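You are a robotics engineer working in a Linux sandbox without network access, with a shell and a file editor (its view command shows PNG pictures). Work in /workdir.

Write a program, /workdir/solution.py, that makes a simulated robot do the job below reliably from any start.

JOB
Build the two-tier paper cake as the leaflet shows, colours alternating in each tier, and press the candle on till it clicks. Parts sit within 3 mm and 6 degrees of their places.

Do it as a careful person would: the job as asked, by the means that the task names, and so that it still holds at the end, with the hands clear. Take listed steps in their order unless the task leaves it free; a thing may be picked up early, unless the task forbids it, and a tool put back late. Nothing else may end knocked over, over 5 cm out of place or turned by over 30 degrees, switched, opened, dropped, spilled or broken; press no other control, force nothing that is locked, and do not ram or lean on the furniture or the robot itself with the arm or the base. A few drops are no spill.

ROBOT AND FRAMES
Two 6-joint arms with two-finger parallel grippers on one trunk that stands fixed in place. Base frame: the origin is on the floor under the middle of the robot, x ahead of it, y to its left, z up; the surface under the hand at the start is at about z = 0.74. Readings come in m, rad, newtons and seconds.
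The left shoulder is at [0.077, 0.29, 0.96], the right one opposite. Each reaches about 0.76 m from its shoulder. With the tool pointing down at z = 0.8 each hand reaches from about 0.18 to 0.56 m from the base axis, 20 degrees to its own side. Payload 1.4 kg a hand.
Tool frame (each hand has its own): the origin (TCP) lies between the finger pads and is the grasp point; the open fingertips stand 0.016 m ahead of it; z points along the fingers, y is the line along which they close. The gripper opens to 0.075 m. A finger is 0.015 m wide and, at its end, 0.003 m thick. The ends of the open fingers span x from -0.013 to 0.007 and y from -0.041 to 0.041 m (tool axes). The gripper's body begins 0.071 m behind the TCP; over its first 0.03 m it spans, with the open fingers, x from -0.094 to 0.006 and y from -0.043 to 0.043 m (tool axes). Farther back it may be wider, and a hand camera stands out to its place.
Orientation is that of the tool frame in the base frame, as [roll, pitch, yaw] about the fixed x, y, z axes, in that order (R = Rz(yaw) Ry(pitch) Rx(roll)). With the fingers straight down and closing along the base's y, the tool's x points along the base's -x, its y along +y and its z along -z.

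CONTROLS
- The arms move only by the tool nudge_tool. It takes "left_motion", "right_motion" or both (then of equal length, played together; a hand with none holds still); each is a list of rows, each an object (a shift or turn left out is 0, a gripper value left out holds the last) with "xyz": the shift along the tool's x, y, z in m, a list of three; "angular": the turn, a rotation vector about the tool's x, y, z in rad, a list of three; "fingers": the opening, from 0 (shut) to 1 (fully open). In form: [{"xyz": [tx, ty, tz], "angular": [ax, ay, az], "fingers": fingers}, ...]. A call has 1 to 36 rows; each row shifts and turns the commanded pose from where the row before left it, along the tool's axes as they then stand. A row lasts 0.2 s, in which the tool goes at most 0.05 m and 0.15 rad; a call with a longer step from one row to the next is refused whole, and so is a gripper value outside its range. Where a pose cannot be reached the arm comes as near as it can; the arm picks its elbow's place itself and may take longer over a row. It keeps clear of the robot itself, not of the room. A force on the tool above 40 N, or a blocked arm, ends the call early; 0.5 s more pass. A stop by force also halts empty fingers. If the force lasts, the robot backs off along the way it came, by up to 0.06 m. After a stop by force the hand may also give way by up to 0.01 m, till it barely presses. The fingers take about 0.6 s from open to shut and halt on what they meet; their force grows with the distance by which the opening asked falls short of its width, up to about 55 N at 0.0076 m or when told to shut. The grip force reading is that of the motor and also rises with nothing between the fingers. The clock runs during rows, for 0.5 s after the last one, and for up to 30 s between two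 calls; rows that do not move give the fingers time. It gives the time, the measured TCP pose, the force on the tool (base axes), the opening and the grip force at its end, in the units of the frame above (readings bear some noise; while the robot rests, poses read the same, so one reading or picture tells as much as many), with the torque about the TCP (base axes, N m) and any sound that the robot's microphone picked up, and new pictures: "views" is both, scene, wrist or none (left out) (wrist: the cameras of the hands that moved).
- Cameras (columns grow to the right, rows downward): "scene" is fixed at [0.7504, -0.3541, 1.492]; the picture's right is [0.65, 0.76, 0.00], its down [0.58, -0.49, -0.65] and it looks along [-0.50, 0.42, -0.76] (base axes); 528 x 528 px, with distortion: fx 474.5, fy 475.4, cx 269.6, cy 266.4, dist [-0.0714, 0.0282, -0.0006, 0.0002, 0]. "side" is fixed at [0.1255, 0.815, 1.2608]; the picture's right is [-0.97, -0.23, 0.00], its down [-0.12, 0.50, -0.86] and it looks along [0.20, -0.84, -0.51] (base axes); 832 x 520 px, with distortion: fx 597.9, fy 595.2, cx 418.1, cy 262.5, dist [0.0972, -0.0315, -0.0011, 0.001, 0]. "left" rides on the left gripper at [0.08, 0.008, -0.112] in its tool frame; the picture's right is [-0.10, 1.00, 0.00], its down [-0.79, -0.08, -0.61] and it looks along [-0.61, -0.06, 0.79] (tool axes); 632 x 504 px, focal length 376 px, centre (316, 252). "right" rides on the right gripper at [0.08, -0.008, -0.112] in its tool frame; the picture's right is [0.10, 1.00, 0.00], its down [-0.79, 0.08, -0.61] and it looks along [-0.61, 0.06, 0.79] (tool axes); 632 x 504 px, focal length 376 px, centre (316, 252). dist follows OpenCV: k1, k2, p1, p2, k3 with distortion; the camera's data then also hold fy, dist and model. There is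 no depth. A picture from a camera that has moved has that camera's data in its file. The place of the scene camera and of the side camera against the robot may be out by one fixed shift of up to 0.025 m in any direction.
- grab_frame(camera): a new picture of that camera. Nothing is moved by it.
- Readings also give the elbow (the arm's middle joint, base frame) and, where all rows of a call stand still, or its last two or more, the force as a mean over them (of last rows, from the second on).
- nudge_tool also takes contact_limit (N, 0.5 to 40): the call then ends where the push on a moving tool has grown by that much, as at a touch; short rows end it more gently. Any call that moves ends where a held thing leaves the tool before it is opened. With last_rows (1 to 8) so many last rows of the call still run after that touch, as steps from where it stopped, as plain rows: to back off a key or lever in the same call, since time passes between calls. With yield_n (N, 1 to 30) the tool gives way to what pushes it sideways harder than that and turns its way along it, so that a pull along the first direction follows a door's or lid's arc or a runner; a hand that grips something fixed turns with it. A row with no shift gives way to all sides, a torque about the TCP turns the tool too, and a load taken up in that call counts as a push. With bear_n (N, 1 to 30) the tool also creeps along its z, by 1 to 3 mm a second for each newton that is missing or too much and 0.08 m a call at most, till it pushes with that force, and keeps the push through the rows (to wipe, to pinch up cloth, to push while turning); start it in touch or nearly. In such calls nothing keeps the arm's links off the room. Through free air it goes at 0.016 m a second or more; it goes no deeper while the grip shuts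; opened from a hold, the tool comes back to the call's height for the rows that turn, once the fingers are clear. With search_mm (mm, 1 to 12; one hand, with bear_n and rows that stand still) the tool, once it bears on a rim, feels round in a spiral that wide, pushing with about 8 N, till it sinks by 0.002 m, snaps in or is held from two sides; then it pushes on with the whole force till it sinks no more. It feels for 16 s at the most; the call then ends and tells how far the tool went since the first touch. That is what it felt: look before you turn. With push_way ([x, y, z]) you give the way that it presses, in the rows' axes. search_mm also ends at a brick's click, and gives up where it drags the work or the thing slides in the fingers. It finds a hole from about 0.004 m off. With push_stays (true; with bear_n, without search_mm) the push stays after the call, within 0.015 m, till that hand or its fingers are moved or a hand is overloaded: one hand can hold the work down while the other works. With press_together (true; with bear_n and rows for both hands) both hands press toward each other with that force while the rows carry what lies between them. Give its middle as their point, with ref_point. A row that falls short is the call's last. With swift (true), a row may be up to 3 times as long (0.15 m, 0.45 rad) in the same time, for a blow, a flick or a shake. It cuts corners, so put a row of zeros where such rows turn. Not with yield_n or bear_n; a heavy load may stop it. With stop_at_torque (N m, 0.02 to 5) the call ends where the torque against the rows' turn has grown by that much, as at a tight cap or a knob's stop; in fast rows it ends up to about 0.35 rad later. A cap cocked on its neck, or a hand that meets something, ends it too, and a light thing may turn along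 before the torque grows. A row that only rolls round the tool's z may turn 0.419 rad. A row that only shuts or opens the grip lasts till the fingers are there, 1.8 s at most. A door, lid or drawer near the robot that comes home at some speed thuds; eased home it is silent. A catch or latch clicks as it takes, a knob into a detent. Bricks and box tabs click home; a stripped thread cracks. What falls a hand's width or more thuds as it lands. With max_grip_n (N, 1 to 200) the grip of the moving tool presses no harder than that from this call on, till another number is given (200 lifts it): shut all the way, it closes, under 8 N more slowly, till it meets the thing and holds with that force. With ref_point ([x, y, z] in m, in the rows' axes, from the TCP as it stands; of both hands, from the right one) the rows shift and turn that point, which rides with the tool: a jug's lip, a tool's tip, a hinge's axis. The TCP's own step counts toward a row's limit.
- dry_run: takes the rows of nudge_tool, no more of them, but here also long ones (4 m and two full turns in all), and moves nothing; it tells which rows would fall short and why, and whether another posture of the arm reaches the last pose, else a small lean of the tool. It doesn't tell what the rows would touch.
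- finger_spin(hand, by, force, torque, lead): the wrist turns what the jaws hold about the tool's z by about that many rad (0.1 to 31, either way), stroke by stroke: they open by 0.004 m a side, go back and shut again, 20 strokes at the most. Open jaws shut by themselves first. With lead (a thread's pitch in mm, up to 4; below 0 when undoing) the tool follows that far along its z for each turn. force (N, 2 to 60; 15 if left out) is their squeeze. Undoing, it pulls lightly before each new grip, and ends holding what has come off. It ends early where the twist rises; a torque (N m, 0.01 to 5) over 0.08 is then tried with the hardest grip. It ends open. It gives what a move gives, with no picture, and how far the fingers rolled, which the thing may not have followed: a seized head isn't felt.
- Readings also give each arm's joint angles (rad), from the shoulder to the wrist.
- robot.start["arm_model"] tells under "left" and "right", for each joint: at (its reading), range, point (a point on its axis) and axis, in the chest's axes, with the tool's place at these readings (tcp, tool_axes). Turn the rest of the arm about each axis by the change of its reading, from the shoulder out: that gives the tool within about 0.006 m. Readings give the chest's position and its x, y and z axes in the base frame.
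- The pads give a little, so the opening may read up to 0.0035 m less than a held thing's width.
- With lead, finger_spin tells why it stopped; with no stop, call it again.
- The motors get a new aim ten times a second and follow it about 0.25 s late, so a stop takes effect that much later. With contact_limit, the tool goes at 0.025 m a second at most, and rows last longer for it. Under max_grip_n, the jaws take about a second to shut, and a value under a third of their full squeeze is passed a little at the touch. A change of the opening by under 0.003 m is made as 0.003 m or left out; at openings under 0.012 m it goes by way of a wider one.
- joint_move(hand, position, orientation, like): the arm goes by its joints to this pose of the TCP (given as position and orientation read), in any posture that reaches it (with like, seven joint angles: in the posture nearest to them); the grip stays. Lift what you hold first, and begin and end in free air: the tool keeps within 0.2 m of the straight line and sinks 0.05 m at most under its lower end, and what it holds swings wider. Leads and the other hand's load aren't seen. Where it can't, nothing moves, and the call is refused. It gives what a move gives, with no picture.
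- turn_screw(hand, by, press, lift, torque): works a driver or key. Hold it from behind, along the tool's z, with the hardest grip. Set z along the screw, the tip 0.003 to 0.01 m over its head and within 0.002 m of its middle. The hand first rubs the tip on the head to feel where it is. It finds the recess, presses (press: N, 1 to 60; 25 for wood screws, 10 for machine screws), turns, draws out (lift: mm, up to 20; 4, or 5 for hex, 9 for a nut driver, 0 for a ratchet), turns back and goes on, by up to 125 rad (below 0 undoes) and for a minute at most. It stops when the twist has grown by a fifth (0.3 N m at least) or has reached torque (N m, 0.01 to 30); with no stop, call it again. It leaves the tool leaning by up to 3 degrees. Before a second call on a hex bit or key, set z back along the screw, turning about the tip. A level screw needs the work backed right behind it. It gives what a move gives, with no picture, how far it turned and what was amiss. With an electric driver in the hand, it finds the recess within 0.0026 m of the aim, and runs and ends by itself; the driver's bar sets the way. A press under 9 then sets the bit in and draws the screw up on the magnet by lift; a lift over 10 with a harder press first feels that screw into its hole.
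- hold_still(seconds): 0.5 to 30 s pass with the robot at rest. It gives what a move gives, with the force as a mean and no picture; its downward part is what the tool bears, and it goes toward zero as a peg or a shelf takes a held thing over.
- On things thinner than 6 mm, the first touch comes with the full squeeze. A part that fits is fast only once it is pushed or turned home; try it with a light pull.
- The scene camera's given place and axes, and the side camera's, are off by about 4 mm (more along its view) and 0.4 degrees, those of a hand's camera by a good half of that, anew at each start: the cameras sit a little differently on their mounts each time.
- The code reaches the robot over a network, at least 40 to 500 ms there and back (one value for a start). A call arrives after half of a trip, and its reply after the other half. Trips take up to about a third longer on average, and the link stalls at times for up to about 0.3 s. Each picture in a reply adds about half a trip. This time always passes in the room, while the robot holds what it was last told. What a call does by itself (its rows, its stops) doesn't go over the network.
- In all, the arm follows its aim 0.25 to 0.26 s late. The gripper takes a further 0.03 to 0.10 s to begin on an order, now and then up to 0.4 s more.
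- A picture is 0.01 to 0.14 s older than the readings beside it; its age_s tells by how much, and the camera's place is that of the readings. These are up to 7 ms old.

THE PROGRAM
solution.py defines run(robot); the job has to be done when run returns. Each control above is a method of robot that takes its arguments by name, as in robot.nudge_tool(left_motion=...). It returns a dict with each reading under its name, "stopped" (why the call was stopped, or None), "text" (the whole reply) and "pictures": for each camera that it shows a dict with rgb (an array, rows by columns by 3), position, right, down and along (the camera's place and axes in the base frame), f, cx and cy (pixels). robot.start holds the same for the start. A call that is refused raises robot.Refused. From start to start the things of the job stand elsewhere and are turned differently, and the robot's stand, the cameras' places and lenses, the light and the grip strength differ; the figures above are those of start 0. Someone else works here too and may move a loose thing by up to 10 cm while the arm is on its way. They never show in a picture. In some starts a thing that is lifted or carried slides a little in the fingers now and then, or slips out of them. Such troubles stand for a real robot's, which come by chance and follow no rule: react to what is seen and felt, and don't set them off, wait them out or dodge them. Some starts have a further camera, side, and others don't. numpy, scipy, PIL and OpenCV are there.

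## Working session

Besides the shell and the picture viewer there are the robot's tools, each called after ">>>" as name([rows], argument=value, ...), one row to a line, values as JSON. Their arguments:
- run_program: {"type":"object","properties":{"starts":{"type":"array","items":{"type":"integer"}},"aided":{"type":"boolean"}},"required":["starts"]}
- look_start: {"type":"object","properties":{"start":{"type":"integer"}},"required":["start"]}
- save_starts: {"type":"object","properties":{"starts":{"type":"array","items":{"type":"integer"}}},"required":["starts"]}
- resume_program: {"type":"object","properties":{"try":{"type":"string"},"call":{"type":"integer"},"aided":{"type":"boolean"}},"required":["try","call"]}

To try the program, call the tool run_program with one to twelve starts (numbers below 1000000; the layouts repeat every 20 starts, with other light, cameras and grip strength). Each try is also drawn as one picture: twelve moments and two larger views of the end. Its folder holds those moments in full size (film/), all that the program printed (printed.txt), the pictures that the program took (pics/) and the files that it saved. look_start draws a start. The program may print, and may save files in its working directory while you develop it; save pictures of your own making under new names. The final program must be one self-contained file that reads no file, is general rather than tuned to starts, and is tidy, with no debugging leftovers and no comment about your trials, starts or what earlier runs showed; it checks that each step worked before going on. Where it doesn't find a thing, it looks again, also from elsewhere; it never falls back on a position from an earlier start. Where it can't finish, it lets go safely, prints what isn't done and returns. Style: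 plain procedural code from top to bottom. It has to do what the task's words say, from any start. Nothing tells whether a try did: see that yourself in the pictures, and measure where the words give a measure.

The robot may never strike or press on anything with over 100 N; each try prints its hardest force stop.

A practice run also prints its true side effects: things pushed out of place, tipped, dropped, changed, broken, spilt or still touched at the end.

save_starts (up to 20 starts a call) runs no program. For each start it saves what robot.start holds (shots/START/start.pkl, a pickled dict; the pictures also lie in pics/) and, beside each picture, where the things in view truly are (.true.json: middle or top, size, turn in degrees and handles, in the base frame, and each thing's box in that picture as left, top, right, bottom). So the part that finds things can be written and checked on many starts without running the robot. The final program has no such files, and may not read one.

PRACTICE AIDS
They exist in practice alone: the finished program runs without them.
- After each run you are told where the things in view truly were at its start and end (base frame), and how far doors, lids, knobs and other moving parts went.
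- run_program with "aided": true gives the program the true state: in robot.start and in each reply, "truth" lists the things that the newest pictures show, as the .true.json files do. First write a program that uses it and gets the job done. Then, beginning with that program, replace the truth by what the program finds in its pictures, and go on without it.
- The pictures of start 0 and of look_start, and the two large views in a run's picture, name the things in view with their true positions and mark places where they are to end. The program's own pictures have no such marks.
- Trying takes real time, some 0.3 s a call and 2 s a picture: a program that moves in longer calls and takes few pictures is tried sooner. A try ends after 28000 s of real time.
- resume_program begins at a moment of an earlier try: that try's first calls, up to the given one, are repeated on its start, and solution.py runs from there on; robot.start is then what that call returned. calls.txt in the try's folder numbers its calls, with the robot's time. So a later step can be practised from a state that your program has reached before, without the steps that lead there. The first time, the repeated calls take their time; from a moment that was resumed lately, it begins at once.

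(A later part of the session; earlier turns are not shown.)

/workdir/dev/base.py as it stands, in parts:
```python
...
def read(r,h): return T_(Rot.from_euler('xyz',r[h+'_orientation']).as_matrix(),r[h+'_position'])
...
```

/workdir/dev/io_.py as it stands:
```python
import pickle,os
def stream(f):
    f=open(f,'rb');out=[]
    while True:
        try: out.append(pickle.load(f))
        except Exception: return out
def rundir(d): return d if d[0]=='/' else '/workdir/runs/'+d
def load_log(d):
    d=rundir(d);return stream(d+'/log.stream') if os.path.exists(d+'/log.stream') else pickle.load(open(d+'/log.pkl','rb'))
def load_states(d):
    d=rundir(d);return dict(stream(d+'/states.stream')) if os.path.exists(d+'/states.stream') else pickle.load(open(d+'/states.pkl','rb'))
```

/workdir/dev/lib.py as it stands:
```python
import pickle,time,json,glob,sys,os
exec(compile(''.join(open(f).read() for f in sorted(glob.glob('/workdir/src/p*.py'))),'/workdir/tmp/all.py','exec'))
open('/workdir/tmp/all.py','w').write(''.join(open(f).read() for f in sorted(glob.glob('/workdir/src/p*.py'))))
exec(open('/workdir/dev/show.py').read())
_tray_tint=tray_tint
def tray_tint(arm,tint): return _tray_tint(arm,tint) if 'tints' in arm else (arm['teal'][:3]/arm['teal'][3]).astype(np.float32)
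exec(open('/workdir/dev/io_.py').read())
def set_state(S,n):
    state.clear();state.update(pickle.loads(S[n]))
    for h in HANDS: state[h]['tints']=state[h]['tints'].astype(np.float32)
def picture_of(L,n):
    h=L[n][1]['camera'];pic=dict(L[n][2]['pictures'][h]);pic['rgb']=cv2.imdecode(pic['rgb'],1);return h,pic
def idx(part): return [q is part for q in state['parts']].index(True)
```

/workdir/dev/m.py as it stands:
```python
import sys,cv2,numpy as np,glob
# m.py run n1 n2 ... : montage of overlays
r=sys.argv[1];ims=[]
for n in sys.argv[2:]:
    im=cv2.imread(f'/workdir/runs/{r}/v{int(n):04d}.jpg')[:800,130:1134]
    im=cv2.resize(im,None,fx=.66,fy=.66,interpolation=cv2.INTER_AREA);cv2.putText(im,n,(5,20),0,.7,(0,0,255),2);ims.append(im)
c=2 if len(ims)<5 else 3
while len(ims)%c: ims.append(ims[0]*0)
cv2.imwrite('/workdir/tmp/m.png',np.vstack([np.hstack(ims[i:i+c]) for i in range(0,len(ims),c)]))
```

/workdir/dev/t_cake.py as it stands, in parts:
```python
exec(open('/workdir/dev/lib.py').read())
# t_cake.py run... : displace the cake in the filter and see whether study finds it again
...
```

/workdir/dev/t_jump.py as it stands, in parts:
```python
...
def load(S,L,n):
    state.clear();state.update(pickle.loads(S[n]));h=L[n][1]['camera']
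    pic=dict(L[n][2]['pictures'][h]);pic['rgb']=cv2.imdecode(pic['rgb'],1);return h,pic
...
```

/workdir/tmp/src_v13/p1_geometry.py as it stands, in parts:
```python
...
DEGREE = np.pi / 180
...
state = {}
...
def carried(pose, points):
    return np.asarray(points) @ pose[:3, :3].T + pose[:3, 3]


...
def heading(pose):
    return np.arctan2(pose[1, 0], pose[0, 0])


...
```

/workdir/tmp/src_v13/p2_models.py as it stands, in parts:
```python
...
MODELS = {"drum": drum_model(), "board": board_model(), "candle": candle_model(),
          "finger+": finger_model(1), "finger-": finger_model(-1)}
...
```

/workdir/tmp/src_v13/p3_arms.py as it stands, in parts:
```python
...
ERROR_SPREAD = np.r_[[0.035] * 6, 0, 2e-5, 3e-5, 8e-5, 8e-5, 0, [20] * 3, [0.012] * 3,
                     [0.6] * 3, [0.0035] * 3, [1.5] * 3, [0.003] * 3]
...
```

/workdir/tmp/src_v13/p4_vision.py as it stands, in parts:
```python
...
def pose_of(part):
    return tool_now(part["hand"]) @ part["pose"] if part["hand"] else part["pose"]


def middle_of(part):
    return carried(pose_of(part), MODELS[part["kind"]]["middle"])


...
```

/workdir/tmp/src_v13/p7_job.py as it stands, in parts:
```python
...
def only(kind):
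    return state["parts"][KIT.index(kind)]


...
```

```bash
cd /workdir && cat src/p6*.py
```

```text
# ---------------------------------------------------------------- choosing grasps

LEANS = DEGREE * np.array([-33, -26, -18, -9, 0, 9, 18, 26, 33, 39, 45])
SPINS = DEGREE * np.arange(0, 360, 15)
OPEN_BY = 16.0
# Balls round the hand, as the robot keeps them from its slab: place in the tool frame and radius.
HAND_BALLS = np.array([(0, 0, -25, 48), (-30, 0, -100, 85)])


def grasp_of(model, spin, lean):
    """The tool in the frame of a part, its pads on the upright cylinder by which that is held."""
    turn = tool_pose(NONE, spin, lean)[:3, :3]
    pad, tips = turn @ (0.5, 0, 9), np.array([(6.8, 0, 15.8), (-5.8, 0, 15.8)]) @ turn[2]
    return frame(model["grip"] - (pad[0], pad[1], tips.min()), turn)


def hover_of(tool, rise):
    """The tool drawn back to where its camera sees what lies at the grasp."""
    return shifted(tool, np.r_[-min(rise, 50) * tool[:2, 2], rise])


def toward_leaflet(points):
    """How far points reach beyond the tray's far rim, behind which the leaflet leans back."""
    a, b = sorted(cv2.boxPoints(cv2.minAreaRect(state["tray"])), key=lambda corner: -corner[0])[:2]
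    outward = np.array([abs(b[1] - a[1]), (a[0] - b[0]) * np.sign(b[1] - a[1])]) / norm(b - a)
    return ((points[:, :2] - a) @ outward - 0.5 * (points[:, 2] - TRAY_HEIGHT)).max()


def tool_cost(arm, tool, rise, points, cylinders):
    """How awkward it is to have the tool, with these points on it, at a pose and by rise above it."""
    high, short = joints_for(arm, shifted(tool, rise * UP))
    if short > 0 or high[2] < LEAST_ELBOW or joint_room(arm, high) < 0.07:
        return np.inf
    low = joints_for(arm, tool)[0]
    room, clear = min(joint_room(arm, high), joint_room(arm, low)), clearance(carried(tool, points), cylinders)
    if room < 0.07 or clear < 4:
        return np.inf
    balls = carried(tool, HAND_BALLS[:, :3])[:, ::2]
    from_slab = (norm(np.maximum(balls - KEEP_OUT, 0), axis=1) - HAND_BALLS[:, 3]).min()
    blind = carried(tool, arm["mount"][:3, 3])[0] < SLAB[0]
    tight = np.maximum([1 - room / 0.35, 1 - (high[2] - LEAST_ELBOW) / 0.4, (low[2] - 2.35) / 0.2, 2 - clear / 5,
                        1 - from_slab / 15, toward_leaflet(carried(tool, points)) / 20 - 0.5], 0)
    return (np.arccos(min(-tool[2, 2], 1)) / 0.6) ** 2 + tight @ tight + 0.02 * abs(high[5]) + 0.4 * blind


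def grasp_costs(hand, part, pose, rise, share=1.0):
    """For each lean and spin, how awkward it is to hold the part at pose and by rise above it.

    With a share under 1, the obstacles count as that much narrower.
    """
    arm, model = state[hand], MODELS[part["kind"]]
    if norm((carried(pose, model["grip"]) - arm["points"][0])[:2]) > 700:
        return np.full((len(LEANS), len(SPINS)), np.inf)
    points, cylinders = gripper_points(model["width"] + OPEN_BY), obstacles(hand, part) * (1, 1, 1, share)
    cylinders = cylinders[norm(cylinders[:, :2] - pose[:2, 3], axis=1) - cylinders[:, 3] < 260]
    return np.array([[tool_cost(arm, pose @ grasp_of(model, spin, lean), rise, points, cylinders) for spin in SPINS]
                     for lean in LEANS])


def handicaps(hand, part, spins=SPINS):
    """What it adds to the cost of grasps that like ones have failed."""
    return sum(0.5 * (1 + np.cos(spins - way["spin"])) for way in part["failed"] if way["hand"] == hand)


def turned(part, pose, steps):
    """The pose turned about the part's grip by so many spins."""
    grip = MODELS[part["kind"]]["grip"]
    return pose @ frame(grip, steps * SPINS[1] * UP) @ frame(-grip)


def best_way(hand, part, there, goal, here, seat=None):
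    """The cheapest single grasp, given its costs there at the part and here at goal. A round part may turn."""
    turns = range(len(SPINS) if MODELS[part["kind"]]["round"] else 1)
    costs = np.array([there + np.roll(here, -steps, 1) for steps in turns])
    steps, row, column = np.unravel_index(costs.argmin(), costs.shape)
    goal = turned(part, goal, steps)
    return {"cost": costs.min() + 0.3 * (hand != state["working"]), "hand": hand, "part": part, "seat": seat,
            "source": part["pose"], "goal": goal, "spin": SPINS[column],
            "grasp": grasp_of(MODELS[part["kind"]], SPINS[column], LEANS[row]),
            "ends": [(part["pose"], there, row, column), (goal, here, row, (column + steps) % len(SPINS))]}


def cheapest(ways):
    return min(ways, key=lambda way: way["cost"])


def reaches(hand, tool):
    """Ask the robot whether the tool may come down to a pose that lies near it."""
    if tool[0, 3] > 330:
        return True
    use(hand)
    poses = [shifted(start, (110 * (start[0, 3] < 330), 0, 60)) for start in (tool_now(hand), tool)]
    poses += [shifted(tool, shift) for shift in ((-4, 0, 70), (-6, 0, 35), (-6, 0, -4))]
    return passes(hand, [within_range(hand, joints_for(state[hand], pose)[0]) for pose in poses])


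def allowed(way):
    """Whether the robot reaches both ends of a carry. If not, that grasp is struck out."""
    for pose, costs, row, column in way["ends"]:
        if not reaches(way["hand"], pose @ way["grasp"]):
            costs[max(row - 1, 0):row + 2, (column + np.arange(-1, 2)) % len(SPINS)] += 0.3
            costs[row, column] = np.inf
            return False
    return True


def free_spots(part, margin=6, count=3, apart=70):
    """A few places on the tray, handy for both arms, with room for the part whichever way it is turned."""
    model, cylinders, tray = MODELS[part["kind"]], obstacles(None, part)[1:], state["tray"]
    radius = norm(model["edges"][:, :2] - model["middle"][:2], axis=1).max()
    shoulders = np.array([state[hand]["points"][0, :2] for hand in HANDS])
    spots = [np.array([x, y, TRAY_HEIGHT]) for x in range(260, 660, 10) for y in range(-350, 480, 10)
             if cv2.pointPolygonTest(tray, (x, y), True) > radius + 2]
    chosen = []
    for spot in sorted(spots, key=lambda place: abs(norm(place[:2] - shoulders, axis=1) - 370).max()):
        if clearance(spot[None], cylinders) > radius + margin and all(norm(spot - other) > apart for other in chosen):
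            chosen.append(spot)
    return chosen[:count]


def rests_of(part, spots, spins):
    """Poses in which the part could stand for a while: at each of the spots, turned by each of the spins."""
    model = MODELS[part["kind"]]
    return [frame(spot, (heading(pose_of(part)) + spin) * UP) @ frame((-model["middle"][0], 0, model.get("stub", 0)))
            for spot, spin in product(spots, spins)]


def stopovers(part, spots):
    """Such poses, each with the costs of the grasps there."""
    rests = rests_of(part, spots, SPINS[::24 if MODELS[part["kind"]]["round"] else 3])
    return [(rest, {hand: grasp_costs(hand, part, rest, 50) for hand in HANDS}) for rest in rests]


def rest_for(way):
    """Where to set down a part that found no seat: where it came from, unless that suits its hold too badly."""
    hand, part = way["hand"], way["part"]
    points, cylinders = gripper_points(MODELS[part["kind"]]["width"] + OPEN_BY), obstacles(hand)
    rests = [way["source"]] * (not part["fell"]) + rests_of(part, free_spots(part), SPINS) or [way["source"]]
    costs = [tool_cost(state[hand], rest @ inv(part["pose"]), 30, points, cylinders) + (rest is not way["source"])
             for rest in rests]
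    return rests[np.argmin(costs)]


def askew(part):
    """Whether a part may not stand level on the tray's floor: it has fallen, or it is off the tray."""
    return part["fell"] or cv2.pointPolygonTest(state["tray"], middle_of(part)[:2], True) < 0


def relay(part, there, rest, costs, goal, here):
    """The best way to set a part down at rest, counting what it costs to take it on from there."""
    way = cheapest(best_way(hand, part, there[hand], rest, costs[hand]) for hand in HANDS)
    onward = cheapest(best_way(hand, part, costs[hand], goal, here[hand]) for hand in HANDS)
    return {**way, "cost": way["cost"] + onward["cost"] + 2}


def way_in_place(part, higher=0.0):
    """A grasp, if there is one, on a part that is only to be slid or turned where it stands."""
    pose = part["pose"]
    costs = {hand: grasp_costs(hand, part, shifted(pose, higher * UP), 50) + handicaps(hand, part) for hand in HANDS}
    for _ in range(30):
        way = cheapest(best_way(hand, part, costs[hand], pose, costs[hand], part["seat"]) for hand in HANDS)
        way["grasp"] = shifted(way["grasp"], higher * UP)
        if way["cost"] < np.inf and allowed(way):
            return way
    return None


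def way_aside(part):
    """A carry, if there is one, that makes room round a part by taking its nearest loose neighbour elsewhere."""
    place = middle_of(part)
    near = [other for other in state["parts"][1:] if other is not part and other["seat"] is None
            and not other["doubt"] and not lies(other) and norm(middle_of(other) - place) < 120]
    if not near:
        return None
    other = min(near, key=lambda one: norm(middle_of(one) - place))
    stops = stopovers(other, [spot for spot in free_spots(other, count=12) if norm(spot - place) > 140][:3])
    there = {hand: np.min([grasp_costs(hand, other, other["pose"], 50, share) + 20 * (1 - share)
                           for share in (1, 0.85, 0.7)], 0) + handicaps(hand, other) for hand in HANDS}
    for _ in range(30 if stops else 0):
        way = cheapest(best_way(hand, other, there[hand], rest, here[hand]) for rest, here in stops for hand in HANDS)
        if way["cost"] < np.inf and allowed(way):
            return way
    return None


def way_out(part):
    """A short carry, by the very edge of the fingers, for a part whose grip is too near the slab for more."""
    spin = -heading(part["pose"])
    grasp = shifted(grasp_of(MODELS[part["kind"]], spin, -26 * DEGREE), 7 * rotation(spin * UP)[:, 0])
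    return {"hand": nearer_hand(middle_of(part)), "part": part, "seat": None, "source": part["pose"],
            "goal": part["pose"], "spin": spin, "grasp": grasp}


def width_of(part):
    """The gap of the fingers on a part."""
    model = MODELS[part["kind"]]
    return model["bulk"][0, 2] if lies(part) else model["width"]


def drawn_off(tool):
    """A slanting tool, drawn back level until its fingers are out from under a wedge."""
    return shifted(tool, -60 * tool[:3, 2] * (1, 1, 0))


def ways_upright(hand, part, side, spots):
    """Carries that pinch a lying wedge from rose to bottom and stand it on an edge, to tip onto its bottom."""
    arm, model, cylinders = state[hand], MODELS[part["kind"]], obstacles(hand, part)
    opened, shut = gripper_points(width_of(part) + OPEN_BY), gripper_points(width_of(part))
    sideways = frame(NONE, (side * np.pi / 2, 0, 0)) @ frame(-10 * UP)
    grasps = [frame((model["grip"][0], 0, width_of(part) / 2), spin * UP) @ sideways for spin in SPINS]
    costs = [min(tool_cost(arm, part["pose"] @ grasp, 60, opened, cylinders * (1, 1, 1, share)) + 20 * (1 - share)
                 for share in (1, 0.9, 0.7)) for grasp in grasps]
    best, ways = np.argmin(np.add(costs, handicaps(hand, part))), []
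    grasp, points = grasps[best], model["edges"][:, :3]
    for spot, turn, tip in product(spots if costs[best] < np.inf else [], SPINS, (0.52, 0.66, 0.78)):
        tipped = frame(NONE, tip * np.cross(UP, grasp[:3, 2])) @ frame(-model["middle"])
        goal = frame(spot - carried(tipped, points)[:, 2].min() * UP, turn * UP) @ tipped
        room = clearance(carried(goal, points[::3] * (1, 1, 0)), cylinders[1:])
        if room > 3:
            cost = sum(tool_cost(arm, tool, 60, shut, cylinders) for tool in (goal @ grasp, drawn_off(goal @ grasp)))
            ways.append({"cost": costs[best] + cost / 2 + 10 / room + 15 * tip, "hand": hand, "part": part,
                         "seat": None, "source": part["pose"], "goal": goal, "spin": SPINS[best], "grasp": grasp})
    return [way for way in ways if way["cost"] < np.inf]


def way_upright(part):
    """The cheapest of these carries that the robot reaches."""
    spots = free_spots(part, -8, 50, 28)
    ways = [way for hand, side in product(HANDS, (-1, 1)) for way in ways_upright(hand, part, side, spots)]
    for way in sorted(ways, key=lambda other: other["cost"])[:40]:
        if all(reaches(way["hand"], way[end] @ way["grasp"]) for end in ("source", "goal")):
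            return way
    return None


def plan(parts, seats):
    """The next carry of one of these like parts: to a seat or, if it needs a better grasp first, to a free spot."""
    kind, stops = parts[0]["kind"], {}
    model, goals = MODELS[kind], [seat_pose(kind, seat) for seat in seats]
    there = [{hand: grasp_costs(hand, part, part["pose"], 50) + handicaps(hand, part) for hand in HANDS}
             for part in parts]
    here = [{hand: grasp_costs(hand, parts[0], goal @ frame((0.6 * model["aside"], 0, 0)), model["rise"])
             for hand in HANDS} for goal in goals]
    for _ in range(150):
        direct = [[cheapest(best_way(hand, part, costs[hand], goal, here[j][hand], seats[j]) for hand in HANDS)
                   for j, goal in enumerate(goals)] for part, costs in zip(parts, there)]
        table = np.array([[min(way["cost"], 12) for way in row] for row in direct])
        pairs = list(zip(*linear_sum_assignment(table)))
        ways = [{**direct[i][j], "cost": direct[i][j]["cost"] + 4 * askew(parts[i])} for i, j in pairs]
        if cheapest(ways)["cost"] > 3.5:
            for i, j in pairs:
                stops[i] = stops.get(i) or stopovers(parts[i], free_spots(parts[i]))
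                ways += [relay(parts[i], there[i], rest, costs, goals[j], here[j]) for rest, costs in stops[i]]
        way = cheapest(ways)
        if way["cost"] == np.inf:
            break
        if allowed(way):
            return way
    return next((way_out(part) for part in parts if carried(part["pose"], model["grip"])[0] < SLAB[0] + 30), None)
```

```bash
cd /workdir && python3 dev/m.py 050_start464 198 203 215 217 221 224 && cat > tmp/a.py <<'E'
exec(open('/workdir/dev/lib.py').read())
L=load_log('050_start464');S=load_states('050_start464')
last=None
for n,(name,kw,r) in enumerate(L[:310]):
    tr=r.get('truth',[])
    if len(tr)!=16: continue
    t=[(x['centre'],x['yaw'],x.get('tilt')) for x in tr[1:9]]
    if last:
        for i,(a,b) in enumerate(zip(t,last)):
            if norm(np.subtract(a[0],b[0]))>0.004 and (i%2 or n>190): print(n,'pink' if i%2==0 else 'brown',i,a)
    last=t
set_state(S,215)
for p in state['parts'][:9]: print(idx(p),p['kind'],middle_of(p).round(0),round(heading(pose_of(p))/DEGREE),p['doubt'],p['seat'])
print(state['way']['goal'][:3,3], carried(state['way']['goal'],MODELS['pink']['middle']), heading(state['way']['goal'])/DEGREE)
E
OMP_NUM_THREADS=1 python3 tmp/a.py | cut -c1-150
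```

```text
192 pink 0 ([0.231, 0.265, 0.793], -3.0, 0)
194 pink 0 ([0.257, 0.275, 0.772], 1.0, 0)
212 pink 0 ([0.257, 0.275, 0.793], 1.0, 0)
214 pink 0 ([0.264, 0.333, 0.832], 46.0, 1)
216 pink 0 ([0.269, 0.335, 0.812], 44.0, 11)
218 pink 0 ([0.283, 0.334, 0.794], 63.0, 61)
218 brown 1 ([0.22, 0.335, 0.772], 170.0, 0)
219 pink 0 ([0.279, 0.322, 0.783], 90.0, 86)
219 brown 1 ([0.225, 0.319, 0.772], 148.0, 0)
0 drum [336.  90. 757.] 0 False None
1 pink [287.  92. 777.] 178 False 180
2 pink [334.  40. 777.] -92 False 270
3 pink [259. 331. 825.] 47 False None
4 pink [338. 139. 777.] 88 False 90
5 brown [428. 334. 764.] 178 False None
6 brown [428. 334. 764.] 178 False None
7 brown [325. 258. 765.] 178 False None
8 brown [230. 422. 765.] -2 False None
[227.42 293.94 745.  ] [260.   330.   764.85] 47.89985622174391
```

View /workdir/tmp/m.png

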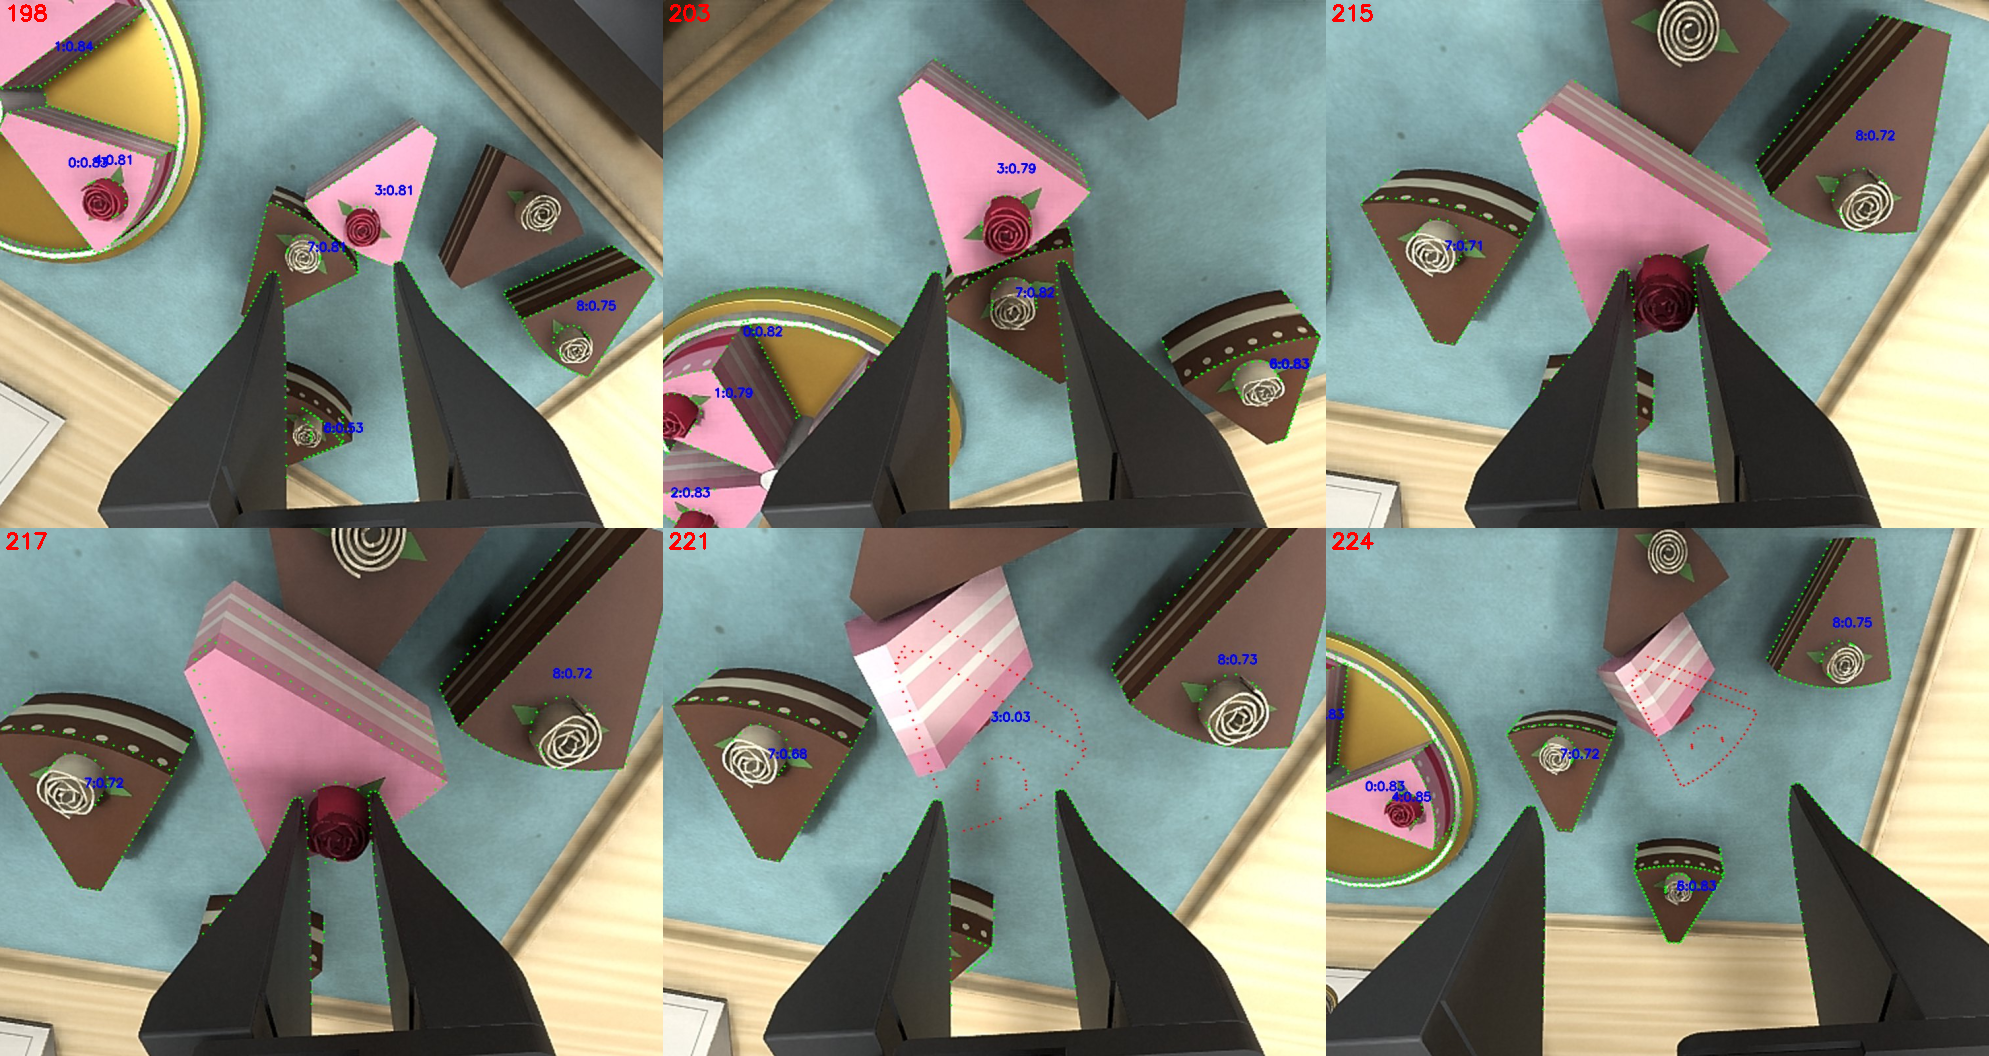

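```bash
cd /workdir && awk '$1<=104' runs/050_start464/trace.txt | cut -c1-150 | grep -vE "settle|glide|travel" | head -70; cat > tmp/a.py <<'E'
exec(open('/workdir/dev/lib.py').read())
S=load_states('050_start464');last=None
for n in sorted(k for k in S if isinstance(k,int) and k<130):
    set_state(S,n);t=[None if p['pose'] is None else (*middle_of(p)[:2].round(0),p['doubt']) for p in state['parts'][5:9]]
    if last is None or any((a is None)!=(b is None) or a and (norm(np.subtract(a[:2],b[:2]))>6 or a[2]!=b[2]) for a,b in zip(t,last)): print(n,[a and '%d,%d%s'%(a[0],a[1],'?'*a[2]) for a in t])
    last=t
E
OMP_NUM_THREADS=1 python3 tmp/a.py | cut -c1-150
```

```text
   0    0.0 look left 0:0.84 
   0    0.0 look right 0:0.82 
   8   16.9 SHIFT 28 0
   9   16.9 look right 0:0.81 
  12   21.6 look right 0:0.79 
  12   21.6 SIGHT right 2 True 27.9
  18   37.1 look left 0:0.80 
  21   41.6 look left 0:0.82 
  21   41.6 SIGHT left 2 True 0.7
  26   53.5 look right 0:0.81 
  26   53.5 SIGHT right 1 True 0.0
  31   67.6 look left 0:0.85 1:0.80 9:0.84 10:0.77 16:0.74 
  34   74.9 look left 0:0.83 1:0.79 2:0.81 3:0.84 4:0.83 5:0.83 16:0.25 
  36   81.1 RELOOK
  38   84.0 look left 0:0.83 1:0.79 6:0.80 
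  43   95.9 look right 0:0.81 1:0.74 6:0.81 9:0.79 10:0.61 11:0.73 13:0.85 16:0.63 
  45  101.6 look right 0:0.81 9:0.76 16:0.46 
  48  108.7 look right 0:0.78 2:0.51 3:0.81 4:0.53 9:0.79 10:0.75 11:0.78 12:0.79 13:0.84 14:0.86 16:0.68 
  53  119.8 look left 0:0.84 1:0.84 2:0.80 3:0.82 4:0.83 5:0.81 6:0.85 7:0.76 8:0.74 
  58  130.6 look right  
  63  143.7 look left  
  66  151.2 look left 1:0.82 2:0.81 3:0.82 4:0.85 5:0.79 6:0.84 7:0.81 8:0.81 
  68  157.0 look left 1:0.77 4:0.39 6:0.77 
  73  166.5 RELOOK
  75  169.6 look right 0:0.80 9:0.78 10:0.69 11:0.67 12:0.72 13:0.81 14:0.78 15:0.81 16:0.70 
  77  176.4 PLAN left pink#3 seat 0 lean 0 spin 345 cost 0.31  cpu 2.6
  80  182.3 look left 0:0.80 2:0.82 3:0.82 4:0.01 5:0.83 6:0.25 16:0.73 
  80  182.3 PICK False gap 33.8 0.1
  83  188.4 look left 0:0.83 2:0.82 3:0.83 4:0.70 5:0.83 6:0.83 7:0.84 8:0.06 9:0.78 16:0.74 
  83  188.4 PLAN left pink#1 seat 0 lean 0 spin 345 cost 0.01  cpu 2.7
  86  197.4 look left 0:0.62 1:0.79 5:0.09 6:0.08 
  86  197.4 PICK False gap 33.8 0.1
  89  203.0 look left 0:0.84 1:0.83 5:0.13 6:0.13 
  89  203.0 PLAN left pink#2 seat 270 lean 0 spin 45 cost 0.01  cpu 2.6
  91  211.5 look left 1:0.81 2:0.80 4:0.83 5:0.81 6:0.81 7:0.84 8:0.70 
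  93  215.2 look left 1:0.80 2:0.78 4:0.82 5:0.81 6:0.82 7:0.84 8:0.61 
  95  217.8 look left 1:0.80 2:0.77 4:0.81 5:0.76 6:0.76 7:0.84 8:0.74 
  97  221.4 look left 1:0.79 4:0.81 5:0.82 6:0.83 7:0.85 8:0.71 held [49.5 49.1 57.9] [-69.4 166.1  -0.1]
  98  224.4 PICK True gap 18.9 6.1
 101  233.9 RELOOK
 103  236.9 look left 0:0.84 9:0.83 10:0.78 11:0.76 12:0.77 13:0.81 14:0.81 held [49.5 49.7 57.8] [-69.4 166.   -0.2]
0 [None, None, None, None]
36 ['320,256', None, None, None]
43 ['320,256', '431,323', None, None]
58 ['321,255', '422,332', '226,337', '225,418']
68 ['333,249', '434,326', '237,333', '237,413']
80 ['345,249', '450,322', '249,332', '249,412']
83 ['430,335', '448,324', '248,334?', '248,414']
86 ['427,336', '427,336', '326,259', '242,417']
93 ['429,331', '430,331', '328,254', '233,419']
```

```bash
cd /workdir && python3 dev/m.py 050_start464 53 66 68 80 83 86; awk '$1>=53 && $1<=86' runs/050_start464/trace.txt | cut -c1-150 | grep -E "settle|glide|travel"; cat > tmp/a.py <<'E'
exec(open('/workdir/dev/lib.py').read())
S=load_states('050_start464');L=load_log('050_start464')
for n in sorted(k for k in S if isinstance(k,int) and 30<k<95):
    set_state(S,n);h=L[n][1]['camera'];pic=L[n][2]['pictures'][h]
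    print(n,h,'age',pic.get('age_s'),'drum',middle_of(only('drum')).round(0),'L',state['left']['errors'][:6].round(3),state['left']['errors'][12:15].round(0),(state['left']['errors'][6:12]*1e5).round(1))
E
OMP_NUM_THREADS=1 python3 tmp/a.py | cut -c1-190
```

```text
  55  125.5 travel left [250. 440. 960.] [-1.8 -1.9 -1.4  0.   0.1  0.3] q [-0.56  0.03  1.88  1.23  1.58 -0.56]
  57  130.6 travel right [ 498. -131.  939.] [-1.5 -1.7 -2.5 -0.1  0.4 -0. ] q [0.39 0.64 1.11 1.05 1.64 0.18]
  60  138.7 travel right [ 250. -360.  960.] [-1.1 -0.6  1.8 -0.1  0.4  0.1] q [-0.19 -0.23  2.12  1.19  1.57 -0.2 ]
  62  143.7 travel left [517. 265. 950.] [-0.9 -0.4 -1.1 -0.2  0.2 -0.2] q [0.06 0.75 0.91 1.27 1.57 0.03]
  65  151.2 travel left [265. 436. 965.] [ 0.3 -1.   1.3 -0.2  0.4 -0.3] q [-0.57  0.19  1.7   1.35  1.59 -0.21]
  67  157.0 travel left [412. 434. 962.] [-0.3  1.2  0.9 -0.1 -0.2  0.1] q [-0.38  0.59  1.13  1.4   1.56 -0.15]
  70  163.6 travel left [250. 440. 960.] [-1.6 -0.5 -1.5 -0.1  0.4  0.5] q [-0.58  0.04  1.87  1.24  1.56 -0.56]
  72  166.5 travel right [ 261. -301.  964.] [-0.8 -0.6 -0.2 -0.1 -0.3 -0.2] q [ 0.05 -0.1   2.02  1.26  1.56  0.07]
  76  176.4 travel right [ 250. -360.  960.] [-0.7 -0.   0.5 -0.  -0.2 -0.1] q [-0.22 -0.27  2.13  1.2   1.59 -0.22]
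  79  182.3 travel left [264. 252. 853.] [-1.1  0.8 -0.3 -0.3  0.2  0.1] q [ 0.23  0.1   2.27  0.76  1.54 -0.06]
  82  188.4 glide z900 [ 0.1  0.6  0.4 -0.1 -0.   0.3] F [-0.3, -0.9, -0.4] gap 33.8
  85  197.4 travel left [457. 246. 853.] [ 0.9 -0.1 -0.  -0.2  0.1  0.2] q [ 0.14  0.74  1.32  1.06  1.55 -0.15]
31 left age 0.023 drum [330. 102. 757.] L [ 0.09 -0.04  0.06 -0.01  0.    0.1 ] [28. 30. -0.] [ 0.   0.2 -0.9 -0.1  0.3  0. ]
34 left age 0.024 drum [329.  87. 757.] L [ 0.09 -0.03  0.06 -0.01  0.01  0.1 ] [26. 27.  3.] [ 0.  -1.3 -1.3  0.7  0.1  0. ]
36 left age 0.043 drum [333.  88. 757.] L [ 0.06 -0.03  0.18 -0.12 -0.01  0.05] [16. 11. 31.] [ 0.  -1.1 -1.8 14.5  1.2  0. ]
38 left age 0.016 drum [333.  88. 757.] L [ 0.06 -0.03  0.18 -0.12 -0.01  0.05] [16. 11. 31.] [ 0.  -1.1 -1.8 14.5  1.2  0. ]
43 right age 0.018 drum [344.  77. 757.] L [ 0.07 -0.04  0.17 -0.13  0.    0.05] [15.  9. 32.] [ 0.  -3.8 -1.9 13.8  1.1  0. ]
45 right age 0.024 drum [336.  85. 757.] L [ 0.07 -0.03  0.18 -0.14  0.    0.03] [10.  8. 35.] [ 0.  -3.6 -2.1 13.   0.8  0. ]
48 right age 0.031 drum [339.  83. 757.] L [ 0.07 -0.03  0.17 -0.13  0.    0.03] [10.  7. 35.] [ 0.  -3.3 -2.1 12.9  0.5  0. ]
53 left age 0.016 drum [336.  86. 757.] L [ 0.07 -0.03  0.17 -0.13  0.    0.03] [ 9.  6. 34.] [ 0.  -3.3 -2.2 11.   0.3  0. ]
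58 right age 0.026 drum [334.  86. 757.] L [ 0.07 -0.03  0.14 -0.1  -0.    0.02] [ 9.  3. 27.] [ 0.  -4.  -3.9 -6.3  1.1  0. ]
63 left age 0.047 drum [334.  86. 757.] L [ 0.07 -0.03  0.14 -0.1  -0.    0.02] [ 9.  3. 27.] [ 0.  -4.  -3.9 -6.3  1.1  0. ]
66 left age 0.024 drum [334.  86. 757.] L [ 0.07 -0.03  0.14 -0.1  -0.    0.02] [ 9.  3. 27.] [ 0.  -4.  -3.9 -6.3  1.1  0. ]
68 left age 0.037 drum [334.  87. 757.] L [ 0.07 -0.03  0.14 -0.1   0.    0.02] [ 8.  1. 27.] [ 0.  -4.3 -4.  -7.1  1.7  0. ]
73 right age 0.029 drum [334.  86. 757.] L [ 0.07 -0.04  0.14 -0.1   0.    0.02] [ 7.  1. 26.] [ 0.  -5.4 -4.  -6.5  0.5  0. ]
75 right age 0.032 drum [334.  86. 757.] L [ 0.07 -0.04  0.14 -0.1   0.    0.02] [ 7.  1. 26.] [ 0.  -5.4 -4.  -6.5  0.5  0. ]
80 left age 0.026 drum [347.  85. 757.] L [ 0.07 -0.04  0.14 -0.1   0.01  0.02] [20.  0. 27.] [ 0.  -5.6 -4.  -6.8  0.7  0. ]
83 left age 0.045 drum [341.  88. 757.] L [ 0.07 -0.04  0.08 -0.04  0.01  0.01] [18. -1. 10.] [ 0.  -6.5 -3.4 11.4 -0.2  0. ]
86 left age 0.044 drum [338.  90. 757.] L [ 0.06 -0.04  0.06 -0.02  0.01  0.01] [11.  1.  5.] [ 0.  -6.7 -3.4 16.2 -0.6  0. ]
89 left age 0.023 drum [338.  90. 757.] L [ 0.06 -0.04  0.05 -0.01  0.01  0.01] [10. -0.  4.] [ 0.  -6.7 -3.  18.2 -1.   0. ]
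91 left age 0.035 drum [340.  85. 757.] L [ 0.06 -0.04  0.04 -0.01  0.01  0.01] [ 9. -1.  3.] [ 0.  -6.9 -3.1 18.7 -1.   0. ]
93 left age 0.036 drum [340.  85. 757.] L [ 0.06 -0.03  0.04 -0.01  0.01  0.  ] [ 8. -1.  2.] [ 0.  -6.2 -2.  17.8 -3.   0. ]
```

View /workdir/tmp/m.png

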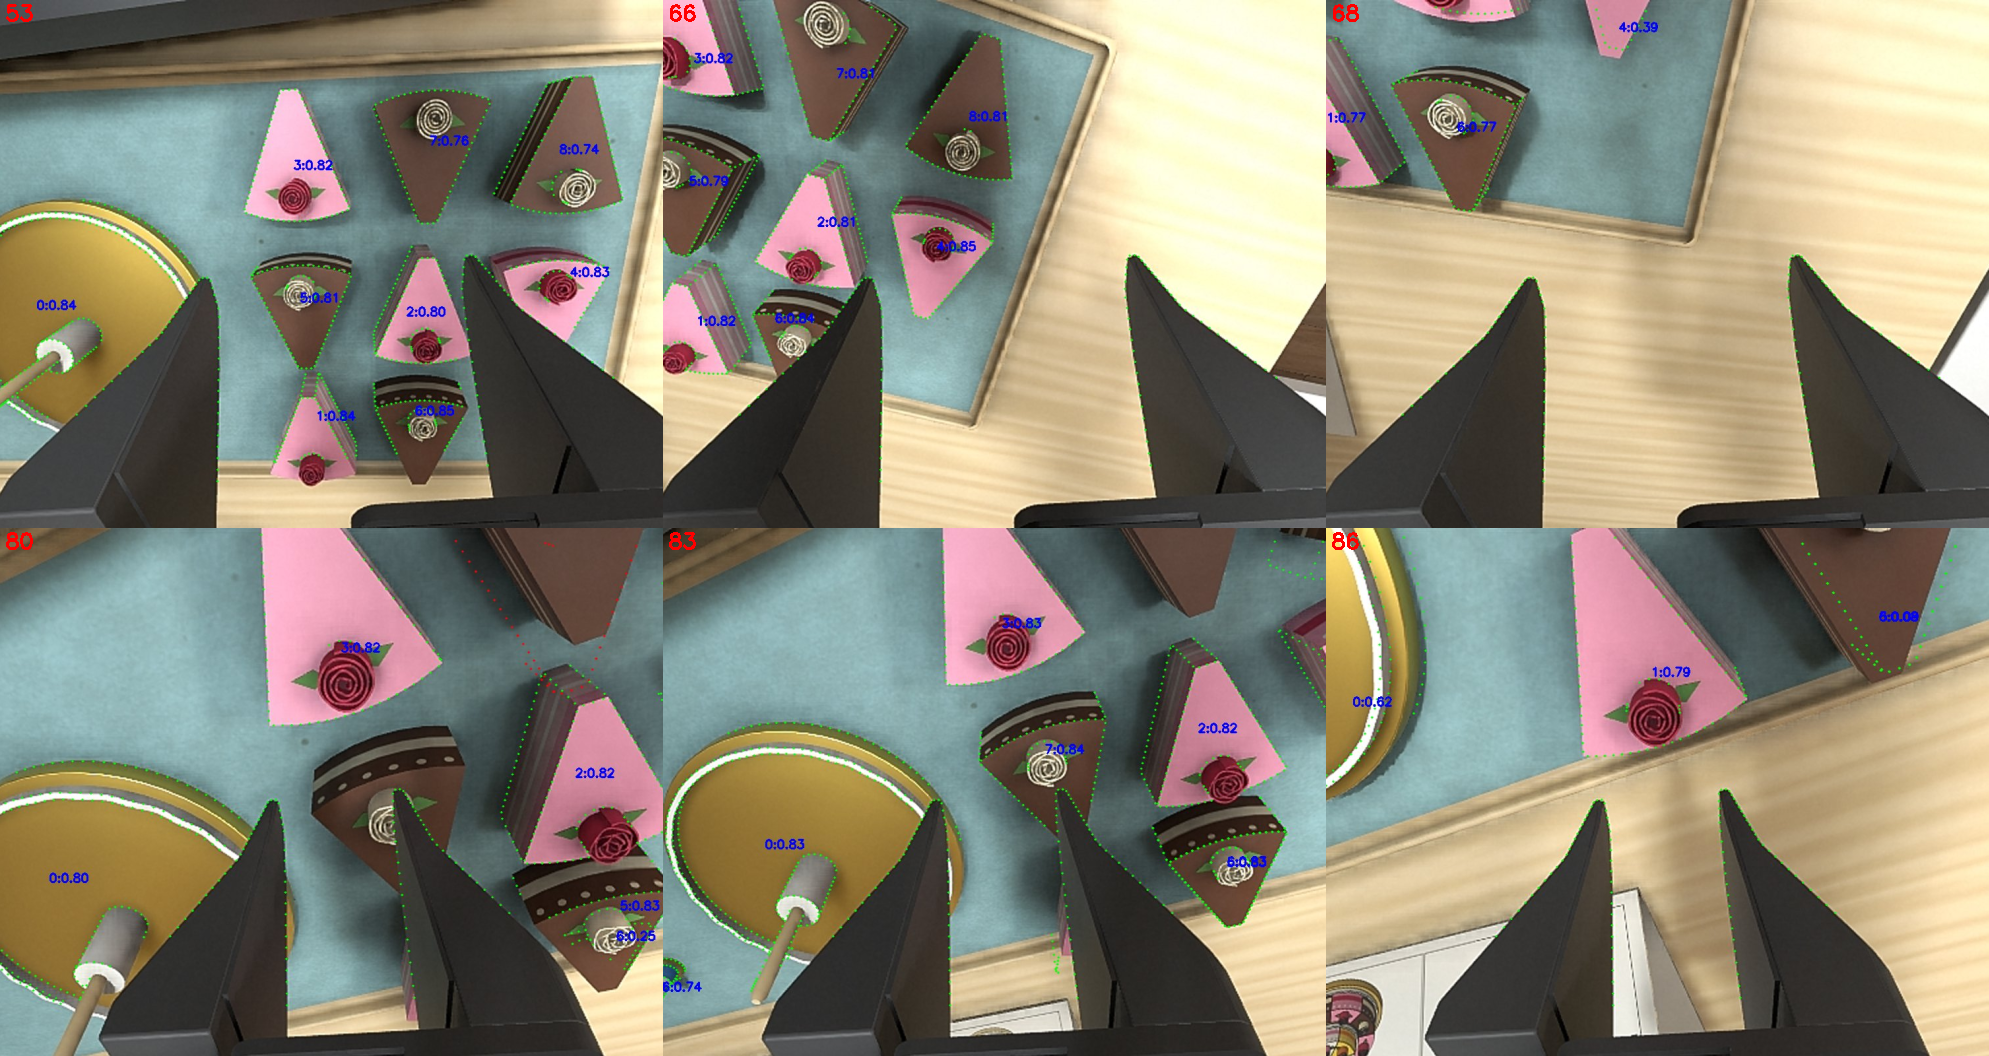

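```bash
cd /workdir && cat > dev/t_chi.py <<'E'
exec(open('/workdir/dev/lib.py').read())
def it(f):
    f=open(f,'rb')
    while True:
        try: yield pickle.load(f)
        except Exception: return
def chi(h):
    k=ERROR_SPREAD>0;return ((state[h]['errors'][k]/ERROR_SPREAD[k])**2).sum()
for d in sorted(sum([glob.glob('/workdir/runs/%s*/states.stream'%a) for a in sys.argv[1:]],[])):
    best=0
    for k,s in it(d):
        state.clear();state.update(pickle.loads(s));best=max(best,chi('left'),chi('right'))
        if isinstance(k,str): break
    print(d.split('/')[3].replace('_start','/'),'%.0f,%.0f(%.0f)'%(chi('left'),chi('right'),best),end=' | ')
E
OMP_NUM_THREADS=1 python3 dev/t_chi.py 042 044 045 046 047 048 050
```

```text
042/360 17,17(19) | 042/361 27,11(27) | 042/362 16,10(16) | 042/363 11,16(17) | 042/364 13,21(22) | 042/365 26,34(34) | 042/366 21,22(23) | 042/367 23,21(23) | 042/368 27,28(30) | 042/369 13,29(29) | 042/370 15,22(22) | 042/371 14,19(20) | 044/349 10,15(15) | 044/350 17,17(18) | 044/355 16,17(19) | 044/357 24,11(25) | 044/358 15,18(18) | 044/359 18,28(29) | 044/372 9,11(12) | 044/373 22,24(24) | 045/380 17,32(39) | 045/381 13,26(26) | 045/383 16,19(19) | 045/385 15,15(16) | 045/386 28,29(30) | 045/389 28,14(29) | 045/392 9,16(17) | 045/397 12,25(25) | 046/385 17,14(17) | 046/386 30,30(31) | 046/392 9,16(17) | 046/402 12,8(13) | 046/407 9,34(49) | 046/411 13,12(14) | 046/414 20,11(20) | 046/418 18,20(21) | 047/420 12,15(15) | 047/421 11,28(28) | 047/424 11,17(20) | 047/426 28,20(28) | 047/428 19,25(26) | 047/430 24,15(24) | 047/433 11,24(29) | 047/435 14,14(15) | 047/436 19,34(34) | 047/437 9,11(11) | 047/439 19,29(29) | 047/442 15,10(17) | 048/442 10,10(10) | 048/450 35,16(35) | 048/451 15,22(22) | 048/452 5,17(23) | 048/453 26,20(26) | 048/454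 16,17(17) | 048/455 16,21(22) | 048/456 20,22(22) | 048/457 11,18(28) | 048/458 19,17(19) | 048/459 13,10(13) | 048/462 9,10(10) | 050/463 17,35(35) | 050/464 75,71(113) | 050/465 14,23(23) | 050/466 31,16(62) | 050/467 12,23(23) | 050/468 22,30(30) | 050/469 10,14(49) | 050/470 17,23(23) | 
```

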